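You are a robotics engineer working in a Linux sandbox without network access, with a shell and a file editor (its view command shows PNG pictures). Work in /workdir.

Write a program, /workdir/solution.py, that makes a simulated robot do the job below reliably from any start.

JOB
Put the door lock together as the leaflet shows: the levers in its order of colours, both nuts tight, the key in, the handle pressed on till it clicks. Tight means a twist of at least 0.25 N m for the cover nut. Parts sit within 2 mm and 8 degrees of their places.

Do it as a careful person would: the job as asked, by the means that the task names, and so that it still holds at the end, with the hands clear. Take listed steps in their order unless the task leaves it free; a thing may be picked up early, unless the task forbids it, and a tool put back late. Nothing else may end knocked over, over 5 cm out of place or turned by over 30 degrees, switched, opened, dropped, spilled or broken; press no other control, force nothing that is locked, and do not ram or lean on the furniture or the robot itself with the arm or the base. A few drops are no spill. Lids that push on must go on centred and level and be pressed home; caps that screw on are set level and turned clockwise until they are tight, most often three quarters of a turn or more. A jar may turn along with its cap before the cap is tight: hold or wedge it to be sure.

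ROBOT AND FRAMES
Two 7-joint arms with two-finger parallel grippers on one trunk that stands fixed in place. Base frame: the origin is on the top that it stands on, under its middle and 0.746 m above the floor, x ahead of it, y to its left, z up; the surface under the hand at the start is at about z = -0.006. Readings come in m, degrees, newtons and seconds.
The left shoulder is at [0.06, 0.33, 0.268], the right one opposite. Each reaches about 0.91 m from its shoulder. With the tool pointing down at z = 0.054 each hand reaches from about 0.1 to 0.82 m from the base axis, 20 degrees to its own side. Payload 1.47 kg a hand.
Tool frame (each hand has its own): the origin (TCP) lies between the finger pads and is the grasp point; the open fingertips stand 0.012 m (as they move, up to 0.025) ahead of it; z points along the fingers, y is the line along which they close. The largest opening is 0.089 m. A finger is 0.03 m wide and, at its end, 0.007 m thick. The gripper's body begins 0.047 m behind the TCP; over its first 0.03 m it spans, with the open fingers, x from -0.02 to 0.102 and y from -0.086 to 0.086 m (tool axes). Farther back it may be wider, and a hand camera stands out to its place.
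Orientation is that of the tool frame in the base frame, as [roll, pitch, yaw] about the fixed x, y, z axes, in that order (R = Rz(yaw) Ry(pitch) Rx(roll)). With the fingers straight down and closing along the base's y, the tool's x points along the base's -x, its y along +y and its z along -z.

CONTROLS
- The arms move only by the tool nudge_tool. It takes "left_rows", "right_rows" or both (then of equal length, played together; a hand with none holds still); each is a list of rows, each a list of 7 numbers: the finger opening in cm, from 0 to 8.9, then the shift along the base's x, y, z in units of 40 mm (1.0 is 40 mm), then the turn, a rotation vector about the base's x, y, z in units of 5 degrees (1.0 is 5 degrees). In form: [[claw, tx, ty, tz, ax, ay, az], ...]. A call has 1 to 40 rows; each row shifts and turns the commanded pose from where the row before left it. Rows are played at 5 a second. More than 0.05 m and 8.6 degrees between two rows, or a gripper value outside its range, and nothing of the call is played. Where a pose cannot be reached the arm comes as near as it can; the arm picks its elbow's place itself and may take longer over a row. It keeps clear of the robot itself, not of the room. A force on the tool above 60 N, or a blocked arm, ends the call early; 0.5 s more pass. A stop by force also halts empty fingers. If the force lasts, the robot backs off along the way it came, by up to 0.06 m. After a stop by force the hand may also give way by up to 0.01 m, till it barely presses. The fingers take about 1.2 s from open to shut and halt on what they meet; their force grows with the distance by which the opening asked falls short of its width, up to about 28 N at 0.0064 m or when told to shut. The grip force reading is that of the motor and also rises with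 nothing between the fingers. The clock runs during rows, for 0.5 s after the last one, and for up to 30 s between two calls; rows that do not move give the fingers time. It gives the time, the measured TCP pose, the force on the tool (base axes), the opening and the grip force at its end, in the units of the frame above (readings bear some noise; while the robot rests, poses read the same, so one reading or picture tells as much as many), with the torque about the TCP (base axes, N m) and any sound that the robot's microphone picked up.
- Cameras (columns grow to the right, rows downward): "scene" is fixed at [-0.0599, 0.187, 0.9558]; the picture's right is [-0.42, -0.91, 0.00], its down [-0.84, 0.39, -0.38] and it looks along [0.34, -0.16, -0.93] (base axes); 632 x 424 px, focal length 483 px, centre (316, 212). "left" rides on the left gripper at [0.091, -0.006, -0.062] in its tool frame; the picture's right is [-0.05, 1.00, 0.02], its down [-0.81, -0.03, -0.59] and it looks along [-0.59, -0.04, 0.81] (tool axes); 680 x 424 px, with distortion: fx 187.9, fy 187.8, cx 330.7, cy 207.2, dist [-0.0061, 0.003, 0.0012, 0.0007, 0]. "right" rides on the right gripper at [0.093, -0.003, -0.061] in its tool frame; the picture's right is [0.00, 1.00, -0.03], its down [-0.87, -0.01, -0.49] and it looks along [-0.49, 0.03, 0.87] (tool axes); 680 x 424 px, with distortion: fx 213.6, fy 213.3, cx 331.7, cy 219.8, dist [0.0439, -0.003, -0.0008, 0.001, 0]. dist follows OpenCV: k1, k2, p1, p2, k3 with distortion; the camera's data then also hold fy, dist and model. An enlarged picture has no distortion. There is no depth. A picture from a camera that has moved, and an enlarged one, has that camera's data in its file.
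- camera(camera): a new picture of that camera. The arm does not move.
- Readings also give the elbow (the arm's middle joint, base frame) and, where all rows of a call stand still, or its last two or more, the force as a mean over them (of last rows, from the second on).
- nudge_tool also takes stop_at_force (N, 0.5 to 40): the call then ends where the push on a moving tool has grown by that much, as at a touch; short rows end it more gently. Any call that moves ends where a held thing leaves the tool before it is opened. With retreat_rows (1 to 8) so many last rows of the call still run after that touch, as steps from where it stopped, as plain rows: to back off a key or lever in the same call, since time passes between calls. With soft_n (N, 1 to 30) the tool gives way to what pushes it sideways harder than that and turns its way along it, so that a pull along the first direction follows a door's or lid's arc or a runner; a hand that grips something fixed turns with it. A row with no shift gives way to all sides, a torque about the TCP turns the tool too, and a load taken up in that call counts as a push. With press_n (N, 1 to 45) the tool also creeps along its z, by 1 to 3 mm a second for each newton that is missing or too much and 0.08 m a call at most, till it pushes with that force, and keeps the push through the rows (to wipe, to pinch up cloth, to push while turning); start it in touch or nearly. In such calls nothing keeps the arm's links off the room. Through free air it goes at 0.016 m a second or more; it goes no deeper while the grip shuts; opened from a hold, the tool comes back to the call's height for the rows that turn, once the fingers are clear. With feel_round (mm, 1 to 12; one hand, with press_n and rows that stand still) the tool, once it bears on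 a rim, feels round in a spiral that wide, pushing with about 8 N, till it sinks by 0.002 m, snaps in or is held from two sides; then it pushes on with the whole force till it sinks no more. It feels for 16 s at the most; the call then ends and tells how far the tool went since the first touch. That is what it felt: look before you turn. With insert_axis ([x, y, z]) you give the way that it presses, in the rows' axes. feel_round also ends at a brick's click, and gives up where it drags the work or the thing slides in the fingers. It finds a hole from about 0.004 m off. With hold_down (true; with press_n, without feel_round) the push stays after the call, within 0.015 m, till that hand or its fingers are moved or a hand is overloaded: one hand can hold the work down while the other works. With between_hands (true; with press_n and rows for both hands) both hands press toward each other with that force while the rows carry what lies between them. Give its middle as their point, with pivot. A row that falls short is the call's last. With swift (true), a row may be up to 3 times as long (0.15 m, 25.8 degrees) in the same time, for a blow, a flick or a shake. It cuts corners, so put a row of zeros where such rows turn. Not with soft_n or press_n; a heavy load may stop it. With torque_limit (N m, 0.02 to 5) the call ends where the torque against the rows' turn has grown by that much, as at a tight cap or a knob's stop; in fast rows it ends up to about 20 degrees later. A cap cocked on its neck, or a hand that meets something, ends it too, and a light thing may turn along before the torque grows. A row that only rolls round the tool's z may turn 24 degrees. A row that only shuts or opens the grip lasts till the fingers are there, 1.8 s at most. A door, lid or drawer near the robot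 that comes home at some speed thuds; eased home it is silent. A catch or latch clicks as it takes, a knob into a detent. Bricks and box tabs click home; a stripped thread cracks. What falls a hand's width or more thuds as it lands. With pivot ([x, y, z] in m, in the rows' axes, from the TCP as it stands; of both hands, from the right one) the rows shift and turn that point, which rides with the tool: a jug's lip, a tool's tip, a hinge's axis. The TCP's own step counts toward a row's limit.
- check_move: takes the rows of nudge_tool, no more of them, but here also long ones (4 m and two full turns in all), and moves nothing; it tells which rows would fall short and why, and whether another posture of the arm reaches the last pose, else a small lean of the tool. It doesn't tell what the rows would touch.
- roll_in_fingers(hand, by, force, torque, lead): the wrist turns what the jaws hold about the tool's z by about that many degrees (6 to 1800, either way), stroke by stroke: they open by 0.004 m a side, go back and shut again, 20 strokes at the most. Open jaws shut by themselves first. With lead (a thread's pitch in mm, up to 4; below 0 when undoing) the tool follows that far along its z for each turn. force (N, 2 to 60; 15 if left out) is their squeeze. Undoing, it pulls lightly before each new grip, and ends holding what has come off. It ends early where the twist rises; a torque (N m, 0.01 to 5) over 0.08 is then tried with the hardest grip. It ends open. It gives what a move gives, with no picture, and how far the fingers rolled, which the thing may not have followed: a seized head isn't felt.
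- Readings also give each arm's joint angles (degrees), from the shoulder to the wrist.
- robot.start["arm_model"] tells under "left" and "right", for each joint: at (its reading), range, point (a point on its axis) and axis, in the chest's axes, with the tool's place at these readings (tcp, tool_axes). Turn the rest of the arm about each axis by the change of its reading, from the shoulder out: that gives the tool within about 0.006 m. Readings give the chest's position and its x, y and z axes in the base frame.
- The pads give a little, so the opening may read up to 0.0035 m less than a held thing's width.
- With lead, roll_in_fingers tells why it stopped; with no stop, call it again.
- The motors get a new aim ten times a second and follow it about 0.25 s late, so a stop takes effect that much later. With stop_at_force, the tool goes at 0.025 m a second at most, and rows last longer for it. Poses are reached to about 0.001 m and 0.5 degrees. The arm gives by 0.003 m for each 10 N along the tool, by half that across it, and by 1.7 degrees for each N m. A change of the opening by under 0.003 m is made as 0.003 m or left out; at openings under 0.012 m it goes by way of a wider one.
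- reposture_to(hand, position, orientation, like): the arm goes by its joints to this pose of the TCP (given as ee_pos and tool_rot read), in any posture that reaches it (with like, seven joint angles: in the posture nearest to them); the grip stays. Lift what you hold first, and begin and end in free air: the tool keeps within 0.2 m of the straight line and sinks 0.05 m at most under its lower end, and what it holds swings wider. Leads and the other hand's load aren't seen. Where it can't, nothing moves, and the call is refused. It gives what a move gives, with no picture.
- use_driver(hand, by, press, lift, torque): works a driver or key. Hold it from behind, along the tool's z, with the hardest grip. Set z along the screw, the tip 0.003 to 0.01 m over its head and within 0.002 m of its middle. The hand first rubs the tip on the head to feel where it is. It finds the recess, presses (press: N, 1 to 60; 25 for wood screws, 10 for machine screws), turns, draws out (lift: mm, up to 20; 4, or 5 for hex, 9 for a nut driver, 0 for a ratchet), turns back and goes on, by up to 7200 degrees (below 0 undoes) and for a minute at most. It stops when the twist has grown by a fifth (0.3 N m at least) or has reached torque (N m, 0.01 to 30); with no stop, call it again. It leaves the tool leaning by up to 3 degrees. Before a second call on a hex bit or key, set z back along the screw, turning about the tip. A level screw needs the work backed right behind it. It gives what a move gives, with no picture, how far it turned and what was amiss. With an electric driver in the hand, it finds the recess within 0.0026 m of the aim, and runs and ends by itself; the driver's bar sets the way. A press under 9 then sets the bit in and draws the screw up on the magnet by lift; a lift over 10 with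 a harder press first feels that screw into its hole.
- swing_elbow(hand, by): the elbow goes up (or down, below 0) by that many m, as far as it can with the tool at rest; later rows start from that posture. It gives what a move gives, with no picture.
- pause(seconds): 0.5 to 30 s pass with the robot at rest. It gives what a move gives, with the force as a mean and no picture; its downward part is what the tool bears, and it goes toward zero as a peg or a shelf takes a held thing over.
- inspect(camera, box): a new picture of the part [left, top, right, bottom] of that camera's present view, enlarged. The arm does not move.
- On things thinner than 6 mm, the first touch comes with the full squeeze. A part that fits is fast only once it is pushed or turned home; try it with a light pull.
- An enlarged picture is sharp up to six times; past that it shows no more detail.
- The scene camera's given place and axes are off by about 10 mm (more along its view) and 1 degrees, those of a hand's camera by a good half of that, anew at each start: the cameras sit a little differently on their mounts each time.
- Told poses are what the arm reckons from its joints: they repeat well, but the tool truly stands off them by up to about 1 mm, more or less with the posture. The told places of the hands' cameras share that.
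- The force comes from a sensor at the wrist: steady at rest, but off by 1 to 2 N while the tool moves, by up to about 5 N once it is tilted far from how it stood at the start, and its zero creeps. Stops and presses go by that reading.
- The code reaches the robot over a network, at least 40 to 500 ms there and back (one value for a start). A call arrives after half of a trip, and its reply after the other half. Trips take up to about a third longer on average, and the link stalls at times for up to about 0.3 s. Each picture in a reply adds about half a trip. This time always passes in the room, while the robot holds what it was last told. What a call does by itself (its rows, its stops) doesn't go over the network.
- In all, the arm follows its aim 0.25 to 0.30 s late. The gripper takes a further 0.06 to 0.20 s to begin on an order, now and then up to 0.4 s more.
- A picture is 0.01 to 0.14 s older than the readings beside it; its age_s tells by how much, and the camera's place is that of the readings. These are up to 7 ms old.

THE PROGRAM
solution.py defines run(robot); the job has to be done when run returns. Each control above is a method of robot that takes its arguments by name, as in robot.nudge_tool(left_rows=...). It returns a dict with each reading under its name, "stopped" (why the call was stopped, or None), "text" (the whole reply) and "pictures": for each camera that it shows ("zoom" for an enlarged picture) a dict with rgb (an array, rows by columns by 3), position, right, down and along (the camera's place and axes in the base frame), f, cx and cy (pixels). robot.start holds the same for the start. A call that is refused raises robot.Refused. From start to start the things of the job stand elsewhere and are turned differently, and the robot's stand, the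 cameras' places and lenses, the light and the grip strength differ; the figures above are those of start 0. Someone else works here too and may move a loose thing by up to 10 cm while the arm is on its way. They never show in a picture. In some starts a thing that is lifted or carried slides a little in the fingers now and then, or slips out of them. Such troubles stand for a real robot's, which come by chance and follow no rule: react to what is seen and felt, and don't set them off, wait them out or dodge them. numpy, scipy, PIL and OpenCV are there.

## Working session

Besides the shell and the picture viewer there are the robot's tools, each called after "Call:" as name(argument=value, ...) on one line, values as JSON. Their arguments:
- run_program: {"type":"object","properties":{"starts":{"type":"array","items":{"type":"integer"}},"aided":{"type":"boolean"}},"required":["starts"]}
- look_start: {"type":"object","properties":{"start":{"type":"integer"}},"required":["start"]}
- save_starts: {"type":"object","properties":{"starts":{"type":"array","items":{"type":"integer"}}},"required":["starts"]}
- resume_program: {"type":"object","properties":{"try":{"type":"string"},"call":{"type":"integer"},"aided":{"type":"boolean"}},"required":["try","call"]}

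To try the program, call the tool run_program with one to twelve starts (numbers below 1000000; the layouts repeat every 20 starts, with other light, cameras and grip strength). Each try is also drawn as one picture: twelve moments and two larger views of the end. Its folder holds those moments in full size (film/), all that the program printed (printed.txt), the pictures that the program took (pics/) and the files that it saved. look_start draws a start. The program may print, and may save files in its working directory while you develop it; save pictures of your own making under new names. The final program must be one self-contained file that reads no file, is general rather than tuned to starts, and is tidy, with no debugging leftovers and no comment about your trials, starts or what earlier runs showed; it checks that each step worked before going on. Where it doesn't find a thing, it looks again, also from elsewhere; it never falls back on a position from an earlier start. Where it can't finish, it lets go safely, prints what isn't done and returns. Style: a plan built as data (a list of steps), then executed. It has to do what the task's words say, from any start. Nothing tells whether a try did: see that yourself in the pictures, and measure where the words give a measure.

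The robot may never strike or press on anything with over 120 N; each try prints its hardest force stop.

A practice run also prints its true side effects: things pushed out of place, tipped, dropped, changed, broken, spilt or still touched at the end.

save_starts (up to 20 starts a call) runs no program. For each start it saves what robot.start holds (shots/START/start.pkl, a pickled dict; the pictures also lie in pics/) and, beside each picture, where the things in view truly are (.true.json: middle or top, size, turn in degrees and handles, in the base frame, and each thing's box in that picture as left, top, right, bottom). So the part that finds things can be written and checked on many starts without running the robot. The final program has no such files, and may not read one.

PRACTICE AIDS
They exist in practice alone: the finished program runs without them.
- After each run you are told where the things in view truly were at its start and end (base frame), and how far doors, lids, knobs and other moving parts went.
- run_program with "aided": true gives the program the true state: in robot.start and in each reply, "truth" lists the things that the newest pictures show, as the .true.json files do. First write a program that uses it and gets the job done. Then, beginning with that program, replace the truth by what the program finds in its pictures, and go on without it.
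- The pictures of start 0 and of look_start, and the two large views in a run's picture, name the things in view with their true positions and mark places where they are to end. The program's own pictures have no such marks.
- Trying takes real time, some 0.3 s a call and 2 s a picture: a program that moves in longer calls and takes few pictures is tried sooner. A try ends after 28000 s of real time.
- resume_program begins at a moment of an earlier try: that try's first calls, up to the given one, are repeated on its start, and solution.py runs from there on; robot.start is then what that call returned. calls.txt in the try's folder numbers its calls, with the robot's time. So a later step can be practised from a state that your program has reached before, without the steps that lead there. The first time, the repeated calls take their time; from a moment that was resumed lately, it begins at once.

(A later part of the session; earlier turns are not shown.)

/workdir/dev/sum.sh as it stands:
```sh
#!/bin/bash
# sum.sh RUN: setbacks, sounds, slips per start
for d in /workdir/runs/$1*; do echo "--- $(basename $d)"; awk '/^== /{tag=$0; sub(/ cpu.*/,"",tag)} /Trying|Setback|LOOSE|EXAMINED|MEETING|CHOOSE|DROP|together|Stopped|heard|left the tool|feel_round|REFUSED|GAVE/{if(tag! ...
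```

```bash
cd /workdir && dev/sum.sh 060 150 | head -220
```

```text
--- 060_start140
== set_in third lever call 226
PRINT Setback: the fingers met something beside the third lever.
   LOOSE third lever [-126.21   72.56  -10.25   -0.01    0.07  145.52]
   CHOOSE right [40.  0.  0.  0.  0.  0.] lean 0 w 24.5 cost 0  room 20.0 at [206. 128.  -5.  -0.   0.  96.] v91 1s
PRINT Setback: the fingers met something beside the third lever.
   EXAMINED third lever at [204. 162.  11.] -> 0.67 [204.2 162.2   9. ] up [ 0. -0.  1.] low 13.3 v99 9s
   LOOSE third lever [-134.95   80.59    2.25    0.19   -0.03  145.57]
   CHOOSE right [ 22.   0.   0.   0.   0. -90.] lean 0 w 59.8 cost 0 SPARE room 20.0 at [207. 140.   8.   0.  -0.  96.] v100 2s
   MEETING inf 1s
PRINT Setback: the third lever has to be gripped anew.
   EXAMINED third lever at [380.  22.  -4.] -> 0.86 [379.8  21.7  -4.3] up [-0. -0.  1.] low -0.0 v109 7s
   LOOSE third lever [  83.89  149.35  -11.16    0.1     0.18 -136.22]
   CHOOSE right [ 40.   0.   0.   0.   0. 180.] lean 0 w 24.5 cost 0  room 20.0 at [402.  20.  -6.  -0.  -0. 175.] v110 1s
== set_in spacer call 346
PRINT Setback: the right hand did not get there: out of reach.
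   #361 REFUSED the robot refused reposture_to: it found no way there; nothing moved
   #366 REFUSED the robot refused reposture_to: it found no way there; nothing moved
PRINT Setback: the left hand did not get there: out of reach.
PRINT Setback: the right hand did not get there: out of reach.
PRINT Setback: the left hand did not get there: out of reach.
PRINT Setback: the right hand did not get there: out of reach.
PRINT Setback: the left hand did not get there: out of reach.
PRINT Setback: the right hand did not get there: out of reach.
PRINT Setback: the left hand did not get there: out of reach.
PRINT Setback: the right hand did not get there: out of reach.
PRINT Setback: the left hand did not get there: out of reach.
PRINT Setback: the right hand did not get there: out of reach.
PRINT Setback: the left hand did not get there: out of reach.
PRINT Setback: the right hand did not get there: out of reach.
PRINT Setback: the left hand did not get there: out of reach.
PRINT Setback: the right hand did not get there: out of reach.
PRINT Stopped: 16 attempts to put the spacer on failed. Not done: put the spacer on, put the cover on, put the first nut on, tighten the first nut, pu
--- 060_start142
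== set_in dead bolt call 147
   #162 REFUSED the robot refused reposture_to: it found no way there; nothing moved
== set_in handle call 935
   #961 t1906 r nudge [ 282.3 -379.9   93.3] g18.0 F [ 0.8  0.  -0.2] {'press_n': 5, 'insert_axis': [0, 0, -1], 'feel_round': 3} the right tool went s
== press_home handle call 967
   #981 t1944 r nudge [ 277.7 -401.9  112.7] g0.0 F [-0.9  3.5 25.5] {'stop_at_force': 15} heard: snap
PRINT The lock is together.
--- 060_start147
== set_in latch bolt call 64
   #88 t198 r nudge [ 283.5 -409.4   38.8] g30.0 F [0.3 2.  3.8] {'press_n': 5, 'insert_axis': [0, 0, -1], 'feel_round': 3} the right tool went since 
== set_in first lever call 193
   #210 REFUSED the robot refused reposture_to: it found no way there; nothing moved
== press_home handle call 923
   #933 t1716 r nudge [ 260.8 -302.6  111.8] g0.0 F [-1.6  3.9 12.1] {'stop_at_force': 15} heard: snap
PRINT The lock is together.
--- 060_start148
== set_in second nut call 555
   #570 REFUSED the robot refused reposture_to: it found no way there; nothing moved
== press_home handle call 896
   #909 t1409 r nudge [ 233.7 -241.7  111.9] g0.0 F [-5.9  0.6 25.6] {'stop_at_force': 15} heard: snap
PRINT The lock is together.
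--- 060_start155
== set_in follower call 72
   #86 t195 l repos [154.2 202.8 195.6] g0.0 F [ 1.4 -1.1  0. ] [-116.  -66.   54.  151.   26.  104.  -51.] cl73  heard: thud stopped (left hand): the
PRINT Setback: the left arm was stopped: stopped (left hand): the held thing left the tool; the commanded pose is now the measured one.
   EXAMINED follower at [106. 199.   1.] -> 0.54 [104.  197.8   3.2] up [-0.98 -0.21 -0.  ] low 2.1 v48 12s
   EXAMINED follower at [238. 146.  25.] -> 0.34 [245.7 142.4  -0.2] up [-0.98 -0.21  0.  ] low -1.2 v51 12s
   EXAMINED follower at [214. 175.  33.] -> 0.23 [236.3 162.1   9. ] up [-0.04  0.01  1.  ] low 2.8 v54 15s
   EXAMINED/RUMMAGED follower at [145. 222.] -> 0.52 [104.4 198.2   1.8] up [-0.99 -0.15 -0.02] low 0.1 v60 113s
   LOOSE follower [-170.3  -217.76   10.35  -25.53   86.66    6.6 ]
   CHOOSE left [   4.    9.    6.  121.   13. -121.] lean -45 w 33.8 cost 14 SPARE room 20.0 at [ 94. 208.   5.  53.  82. -69.] v61 3s
   MEETING 25.9 -45 [array([-0.67, -0.7 , -0.25]), array([-0.67,  0.7 , -0.25])] gap 48 1s
   #163 REFUSED the robot refused reposture_to: it found no way there; nothing moved
== set_in spacer call 379
PRINT Setback: the hand met something over the spacer.
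== straighten key call 896
   CHOOSE left [ 0.  0. 51.  0.  0. 90.] lean 0 w 4.5 cost 0  room 13.9 at [239. -52.  -4.  -2.   4. -96.] v230 0s
   CHOOSE left [ 0.  0. 51.  0.  0. 90.] lean 0 w 4.5 cost 0  room 14.9 at [239. -52.  -4.  -2.   3. -98.] v234 1s
== set_in rose call 960
PRINT Setback: the rose is not where it should be.
   EXAMINED rose at [258. 274.  -3.] -> 0.70 [258.9 275.3  -3.1] up [0. 0. 1.] low -0.6 v260 1s
== set_in handle call 1014
PRINT Setback: the handle is caught.
   EXAMINED handle at [ 448. -253.   41.] -> 0.58 [ 447.4 -252.7   40.2] up [0. 0. 1.] low 20.3 v282 15s
   LOOSE handle [288.68 191.74 -14.72   0.18  -0.21   0.33]
   CHOOSE right [-12.   0.  31.   0.   0.   0.] lean 0 w 17.6 cost 0  room 20.0 at [ 442. -301.   14.   -0.   -0.  -97.] v283 1s
PRINT Setback: the handle is caught.
   EXAMINED handle at [ 448. -253.   41.] -> 0.60 [ 447.4 -253.1   40.5] up [0.01 0.   1.  ] low 20.8 v291 13s
   LOOSE handle [289.2  191.71 -14.27   0.13  -0.46   0.34]
   CHOOSE right [-12.   0.  31.   0.   0.   0.] lean 0 w 17.6 cost 0  room 20.0 at [ 441. -301.   14.   -0.   -0.  -97.] v292 1s
PRINT Setback: the handle is caught.
   EXAMINED handle at [ 448. -253.   40.] -> 0.61 [ 447.  -253.7   40.1] up [0.01 0.   1.  ] low 20.4 v300 15s
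   LOOSE handle [289.82 191.38 -14.57   0.16  -0.5    0.35]
   CHOOSE right [-40.   0.  48.   1.   0. 180.] lean 0.0 w 12.4 cost 20 SPARE room 20.0 at [ 441. -302.   14.   -0.   -1.  -97.] v301 2s
PRINT Setback: the fingers missed the handle.
   EXAMINED handle at [ 448. -253.   41.] -> 0.58 [ 448.2 -252.8   41.6] up [0. 0. 1.] low 21.7 v309 13s
   LOOSE handle [288.58 191.52 -13.39   0.17  -0.11  -0.78]
   CHOOSE left [-61.  -0.  25.  -0.   0.  -0.] lean 0.0 w 17.5 cost 30 SPARE room 13.0 at [ 441. -301.   15.    0.   -0.  -98.] v310 3s
   MEETING inf 6s
PRINT Setback: the handle has to be gripped anew.
   EXAMINED handle at [341.  -4.  44.] -> 0.24 [346.2 -70.3  38.5] up [-0.01  1.    0.  ] low 35.3 v320 12s
   EXAMINED handle at [364. -65.  36.] -> 0.29 [371.4 -58.7  18.2] up [0.   0.03 1.  ] low -2.0 v323 14s
   EXAMINED handle at [310. -43.  11.] -> 0.28 [324.6 -61.8  27.6] up [-0.    0.01  1.  ] low 7.5 v326 15s
   EXAMINED/RUMMAGED handle at [364. -66.] -> 0.47 [364.1 -63.    2.7] up [ 0.35 -0.09  0.93] low -3.0 v332 175s
   EXAMINED handle at [236. -43.  28.] -> 0.26 [225.1 -24.3  12.6] up [ 0.   -1.    0.01] low 9.7 v339 15s
   EXAMINED handle at [278. 116.  19.] -> 0.30 [281.3 175.5  19.6] up [-0.01  0.01  1.  ] low -0.8 v342 15s
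   EXAMINED handle at [281.  88.  28.] -> 0.13 [280.9 129.9  33.6] up [ 0.02 -1.   -0.02] low 29.8 v345 15s
   #1213 REFUSED the robot refused reposture_to: it found no way there; nothing moved
   EXAMINED/RUMMAGED handle at [275. -38.] -> 0.26 [351.5 -64.7   5.9] up [ 0.31 -0.22  0.92] low -0.4 v351 167s
   EXAMINED handle at [517. -24.  34.] -> 0.18 [489.7 -37.4   2.6] up [-0.01  1.    0.01] low -0.6 v358 15s
   EXAMINED handle at [520. -88.  52.] -> 0.25 [ 485.6 -128.     0. ] up [-0. -1. -0.] low -2.8 v361 14s
   EXAMINED handle at [515.  63.  35.] -> 0.21 [499.7  70.7   3.3] up [-0.   -1.   -0.01] low 0.6 v364 15s
   EXAMINED/RUMMAGED handle at [494. -66.] -> 0.25 [544.9 -69.2   8.5] up [-0.03  0.99  0.16] low 0.6 v370 173s
   EXAMINED handle at [374. 122.  34.] -> 0.28 [372.8 126.3   2.1] up [-0.02 -1.    0.02] low -1.8 v377 14s
   EXAMINED handle at [372. 100.  36.] -> 0.23 [378.  107.4  18. ] up [0.01 0.   1.  ] low -1.7 v380 14s
   EXAMINED handle at [357. 122.  34.] -> 0.25 [370.5 104.4  17.5] up [0.01 0.04 1.  ] low -2.3 v383 14s
   EXAMINED/RUMMAGED handle at [404.  58.] -> 0.23 [375.2 158.1   7.8] up [-0.07 -0.99  0.07] low -0.2 v389 170s
   #1316 REFUSED the robot refused reposture_to: it found no way there; nothing moved
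   EXAMINED handle at [288.  22.  43.] -> 0.27 [299.9  21.2  28.9] up [ 0.01 -0.02  1.  ] low 9.3 v396 15s
   EXAMINED handle at [299. 125.   2.] -> 0.26 [289.2 108.7  17.5] up [0.   0.04 1.  ] low -2.7 v399 16s
   EXAMINED handle at [317. 125.   2.] -> 0.32 [337.  126.2   1.8] up [-0.01 -1.   -0.03] low -1.4 v402 15s
   EXAMINED/RUMMAGED handle at [259.  11.] -> 0.29 [277.7 124.6   6.5] up [ 0.02  0.99 -0.17] low -0.2 v408 168s
   LOOSE handle [116.7   93.05 -33.45  -3.4  -21.22  10.75]
   CHOOSE left [-12.   0.  31.   0.   0.   0.] lean 0 w 17.6 cost 0  room 20.0 at [ 366. -118.   -5.  -20.  -13.  -85.] v409 1s
PRINT Setback: the handle is caught.
   EXAMINED handle at [457. -35.   2.] -> 0.58 [458.9 -34.    1.1] up [0.01 1.   0.01] low -1.5 v417 15s
   EXAMINED handle at [350. -25.  52.] -> 0.25 [326.7 -30.4  10.4] up [0.01 1.   0.01] low 7.4 v420 15s
   EXAMINED handle at [481. -31.   2.] -> 0.58 [459.1 -34.5   1.1] up [-0.01  1.    0.  ] low -2.3 v423 15s
   EXAMINED/RUMMAGED handle at [364. -63.] -> 0.51 [459.2 -34.    1.1] up [0.02 1.   0.01] low -1.9 v429 174s
   LOOSE handle [ 62.12 213.02 -28.2   89.08  12.3   11.29]
   CHOOSE left [-64.  -6.  44. -90.  -0.  -0.] lean 0 w 17.6 cost 0 SPARE room 20.0 at [492. -79.   0.  73. -63. -64.] v430 2s
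   MEETING 12.5 0 [array([-0.35, -0.71, -0.61]), array([-0.35,  0.71, -0.61])] gap 32 1s
== press_home handle call 1453
   #1465 t3667 l nudge [288.2   3.3 105.1] g0.0 F [-1.4  1.  10.6] {'stop_at_force': 15} heard: snap
PRINT The lock is together.
--- 060_start156
== set_in latch bolt call 53
   #80 t144 r nudge [ 283.6 -402.6   29.9] g29.6 F [0.1 0.5 0.6] {'press_n': 5, 'insert_axis': [0, 0, -1], 'feel_round': 3} the right tool went since 
== set_in first lever call 182
   #205 REFUSED the robot refused reposture_to: it found no way there; nothing moved
== set_in fourth lever call 292
PRINT Setback: the fourth lever is not where it should be.
   EXAMINED fourth lever at [ 180. -171.    9.] -> 0.72 [ 180.5 -171.     8.3] up [0. 0. 1.] low 15.5 v113 4s
== set_in spacer call 342
PRINT Setback: the spacer is not where it should be.
   EXAMINED spacer at [101. -53.  -6.] -> 0.65 [101.5 -53.1  -4.6] up [-0.  0.  1.] low 1.4 v131 1s
== set_in cover call 396
   #413 REFUSED the robot refused reposture_to: it found no way there; nothing moved
== straighten key call 859
   CHOOSE right [ 0.  0. 52.  0.  0. 90.] lean 28 w 4.6 cost 18  room 15.7 at [ 212. -356.   -6.    3.   -3.  -87.] v224 1s
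   CHOOSE right [ 0.  0. 52.  0.  0. 90.] lean 28 w 4.6 cost 18  room 15.7 at [ 212. -356.   -6.    4.   -4.  -86.] v228 2s
== press_home handle call 986
   #997 t1577 r nudge [ 254.2 -291.5  103.1] g0.0 F [-1.2  0.4 15.3] {'stop_at_force': 15} heard: snap
PRINT The lock is together.
```

```bash
cd /workdir && ls runs | tail -8 && wc src/*.py && cat dev/sum.sh
```

```text
059_start114
059_start128
060_start140
060_start142
060_start147
060_start148
060_start155
060_start156
    82    276   2039 src/10_geometry.py
    84    588   4045 src/20_kinematics.py
   181   1138   8242 src/30_shapes.py
   163   1073   8177 src/35_drawings.py
   163   1063   7685 src/40_vision.py
   106    871   7091 src/45_search.py
   128    907   6791 src/50_room.py
   221   1118  10539 src/55_arm.py
   271   1907  14512 src/60_parts.py
   373   2331  19570 src/65_bench.py
   369   2044  16297 src/70_steps.py
    82    518   4024 src/71_fingertips.py
    91    514   4195 src/72_both_hands.py
   107    555   4608 src/75_nuts.py
    84    292   2737 src/80_plan.py
  2505  15195 120552 total
#!/bin/bash
# sum.sh RUN: setbacks, sounds, slips per start
for d in /workdir/runs/$1*; do echo "--- $(basename $d)"; awk '/^== /{tag=$0; sub(/ cpu.*/,"",tag)} /Trying|Setback|LOOSE|EXAMINED|MEETING|CHOOSE|DROP|together|Stopped|heard|left the tool|feel_round|REFUSED|GAVE/{if(tag!=last){print tag; last=tag}; l=$0; if(l==prev){n++} else {print substr(l,1,'${2:-170}')}; prev=l}' $d/log.txt; done
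```

```bash
cd /workdir && awk '/^== set_in spacer/{p=1} p' runs/060_start140/log.txt | cut -c1-260 | head -60
```

```text
== set_in spacer call 346 cpu 130
   choose right [0. 0. 1. 0. 0. 0.] lean 28 w 15.3 cost 18  room 20.0 at [155. 322.  -6.  -0.   0.  -0.] v128 5s
   #347 t583 r repos [178.8 319.6 127.3] g29.2 F [-0.8 -1.  -0.1] [64. 54. 13. 56. 16. 80. 68.] cl35  
      fit120 v128 spacer: 0.88 seen 150 [-0.59 -2.14 -0.01 -0.   -0.01  0.01] 0.0s 
   #349 t584 r nudge [178.9 319.5 127.2] g26.4 F [-0.8 -0.8  0. ]  
   #350 t587 r nudge [169.8 319.3  81.2] g26.4 F [-0.7 -0.8  0.1] {'stop_at_force': 6} right hand out of reach, approached as far as the arm can: row 11 (row 11: the arm would meet the robot's body; short by 0.005 m and 0.0 degrees)
PRINT Setback: the right hand did not get there: out of reach.
   #351 t589 r nudge [177.4 318.1 124.1] g26.4 F [-0.8 -0.8 -0.5]  
   choose right [0. 0. 1. 0. 0. 0.] lean -45 w 15.3 cost 14  room 20.0 at [154. 320.  -6.  -0.  -0. 120.] v129 5s
   #352 t595 r repos [199.4 291.1 319.7] g26.4 F [-0.6 -1.1  0. ] [55. 41. 23. 51. 15. 92. 34.] cl15  
   #353 t598 r repos [177.4 311.6 126.7] g26.4 F [-0.6 -0.7  0.2] [ 26.  44.  55. 112.   9.  11. -66.] cl20  
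      fit121 v129 spacer: 0.73 seen 186 [ 0.36 -0.35  0.08  0.05 -0.   -0.  ] 0.0s 
   #355 t600 r nudge [172.2 312.2 101.1] g26.4 F [-0.9 -0.7  0. ] {'stop_at_force': 6} right hand out of reach, approached as far as the arm can: row 6 (row 6: the arm would meet the robot's body; short by 0.003 m and 0.0 degrees)
PRINT Setback: the right hand did not get there: out of reach.
   #356 t601 r nudge [176.4 312.3 123.6] g26.4 F [-0.9 -0.9 -0.1]  
   choose left [0. 0. 1. 0. 0. 0.] lean -45 w 15.3 cost 14  room 20.0 at [ 154.  320.   -6.   -0.   -0. -135.] v130 5s
   #357 t607 r repos [392.8 164.3 242.1] g26.4 F [-0.5 -1.1  0.4] [ 10.  18.  45. 104.   8.  48. -50.] cl82  
   #358 t608 r repos [366.4 140.8 285.2] g26.4 F [-1.  -0.7  0.4] [ 10.   9.  46. 104.   7.  57. -50.] cl77  
   #359 t611 r repos [ 219.  -331.7  577.8] g26.4 F [-1.  -0.9 -0.2] [-37. -35.  19.  80.  -1. 135.   2.] cl73  
   #360 t612 l repos [191.2 447.5 535.7] g88.8 F [ 0.4  0.3 -0.3] [ -8. -42.  20.  92.   8. 129.  27.] cl131  
   #361 REFUSED the robot refused reposture_to: it found no way there; nothing moved
   #362 t614 l repos [187.6 493.  460.5] g88.8 F [ 0.2  0.2 -0.1] [-14. -49.  32. 106.  13. 123.  43.] cl131  
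   #363 t615 l repos [195.4 510.  366.7] g88.8 F [ 0.3  0.4 -0.1] [-22. -58.  44. 119.  18. 117.  59.] cl131  
   #364 t616 l repos [206.5 484.8 267.8] g88.8 F [0.4 0.6 0.1] [-31. -66.  55. 133.  23. 111.  74.] cl118  
   #365 t618 l repos [206.3 418.9 182.7] g88.8 F [ 0.   0.4 -0.4] [-39. -73.  67. 146.  28. 106.  90.] cl79  
   #366 REFUSED the robot refused reposture_to: it found no way there; nothing moved
   #367 t619 l nudge [181.  329.7 131.1] g88.8 F [ 0.2  0.6 -0.7]  left hand out of reach, approached as far as the arm can: row 5 (row 5: the arm would meet the robot's body; short by 0.009 m and 2.0 degrees)
      fit122 v130 spacer: 0.79 seen 186 [ 1.18 -0.36  0.05 -0.05  0.   -0.01] 0.0s 
   #369 t622 l nudge [181.1 329.7 131.1] g26.0 F [ 0.2  0.4 -0.7]  
   #370 t624 l nudge [174.5 327.4 100.5] g26.0 F [ 0.3  0.5 -0.2] {'stop_at_force': 6} left hand out of reach, approached as far as the arm can: row 8 (row 8: the arm would meet the robot's body; short by 0.005 m and 0.0 degrees)
PRINT Setback: the left hand did not get there: out of reach.
   #371 t625 l nudge [178.7 326.9 123.9] g26.0 F [ 0.3  0.5 -0.6]  
   choose right [0. 0. 1. 0. 0. 0.] lean -45 w 15.3 cost 14  room 20.0 at [153. 319.  -6.   0.   0. 120.] v131 6s
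   #372 t634 l repos [192.2 466.8 238.9] g26.0 F [ 0.3  0.7 -0.6] [-33. -71.  59. 138.  25. 113.  80.] cl97  
   #373 t635 l repos [173.1 387.6 141.3] g26.0 F [ 0.3  0.8 -0.2] [-46. -82.  79. 150.  34. 112. 107.] cl29  
   #374 t639 l repos [296.9 350.9 593.8] g26.0 F [-0.2  0.5 -0.2] [  5. -20.  -0.  70.   0. 130.  -0.] cl131  
   #375 t641 r repos [ 364.  -218.3  515.5] g26.4 F [-1.  -0.7 -0.1] [-20. -23.  26.  87.  10. 111. -21.] cl39  
   #376 t644 r repos [177.6 311.  126.7] g26.4 F [-1.  -0.6 -0.4] [ 37.  36.  43. 110.  41.  16. -89.] cl20  
      fit123 v131 spacer: 0.76 seen 185 [-0.29 -1.55  0.05  0.05 -0.01  0.  ] 0.0s 
   #378 t647 r nudge [172.4 311.9 101.5] g26.4 F [-1.  -0.8  0. ] {'stop_at_force': 6} right hand out of reach, approached as far as the arm can: row 7 (row 7: the arm would meet the robot's body; short by 0.005 m and 0.0 degrees)
PRINT Setback: the right hand did not get there: out of reach.
   #379 t648 r nudge [176.9 311.2 122.8] g26.4 F [-0.8 -0.6 -0.1]  
   choose left [0. 0. 1. 0. 0. 0.] lean -45 w 15.3 cost 14  room 20.0 at [ 154.  320.   -5.   -0.    0. -135.] v132 6s
   #380 t656 r repos [348.8 199.7 301.3] g26.4 F [-0.9 -0.6 -0.2] [ 19.  13.  37. 102.  30.  52. -66.] cl83  
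   #381 t659 r repos [ 219.9 -331.6  577.8] g26.4 F [-0.8 -0.8 -0.2] [-38. -34.  20.  80.  -1. 135.   1.] cl73  
   #382 t661 l repos [333.6 338.5 409.1] g26.0 F [ 0.3  0.5 -0.4] [ -9.   0.  20.  91. -11. 135. -34.] cl95  
   #383 t662 l repos [272.1 343.6 466. ] g26.0 F [ 0.6  0.6 -0.6] [-14.  -9.  25.  91. -11. 144. -34.] cl131  
   #384 t665 l repos [179.2 323.2 126.6] g26.0 F [ 0.6  0.7 -0.4] [ -77.   84.  105.  155.  -44.  127. -135.] cl19  
      fit124 v132 spacer: 0.80 seen 184 [ 1.07 -0.95  0.05 -0.05  0.02 -0.01] 0.0s 
   #386 t667 l nudge [173.9 323.9 102. ] g26.0 F [ 0.2  0.8 -0.2] {'stop_at_force': 6} left hand out of reach, approached as far as the arm can: row 6 (row 6: the arm would meet the robot's body; short by 0.004 m and 0.0 degrees)
PRINT Setback: the left hand did not get there: out of reach.
   #387 t669 l nudge [178.  323.1 122.9] g26.0 F [ 0.2  0.7 -0.6]  
   choose right [0. 0. 1. 0. 0. 0.] lean 28 w 15.3 cost 18  room 20.0 at [153. 320.  -5.   0.   0. -30.] v133 8s
   #388 t678 l repos [187.4 234.7 177.4] g26.0 F [ 0.6  1.1 -0.4] [ -76.   72.  104.  155.  -44.  143. -133.] cl16  
   #389 t681 l repos [295.9 351.2 593.6] g26.0 F [-0.2  0.4 -0.3] [  5. -20.   0.  70.   0. 130.   0.] cl131  
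   #390 t683 r repos [ 274.4 -206.8  562.8] g26.4 F [-0.7 -0.9 -0.1] [ -6. -14.  21.  69.  11. 137.  34.] cl15  
   #391 t684 r repos [ 327.1 -122.1  577.1] g26.4 F [-1.  -0.6  0. ] [  9.  -7.  21.  62.   8. 124.  47.] cl23  
   #392 t686 r repos [422.1 -78.2 460.2] g26.4 F [-0.9 -0.6 -0.2] [  8.  -3.  21.  82.   8. 100.  47.] cl26  
   #393 t688 r repos [176.9 317.4 127.5] g26.4 F [-1.1 -0.5  0.1] [56. 40. 21. 84. 17. 53. 92.] cl9  
      fit125 v133 spacer: 0.87 seen 153 [ 0.46  0.1  -0.2   0.01 -0.08  0.  ] 0.0s 
```

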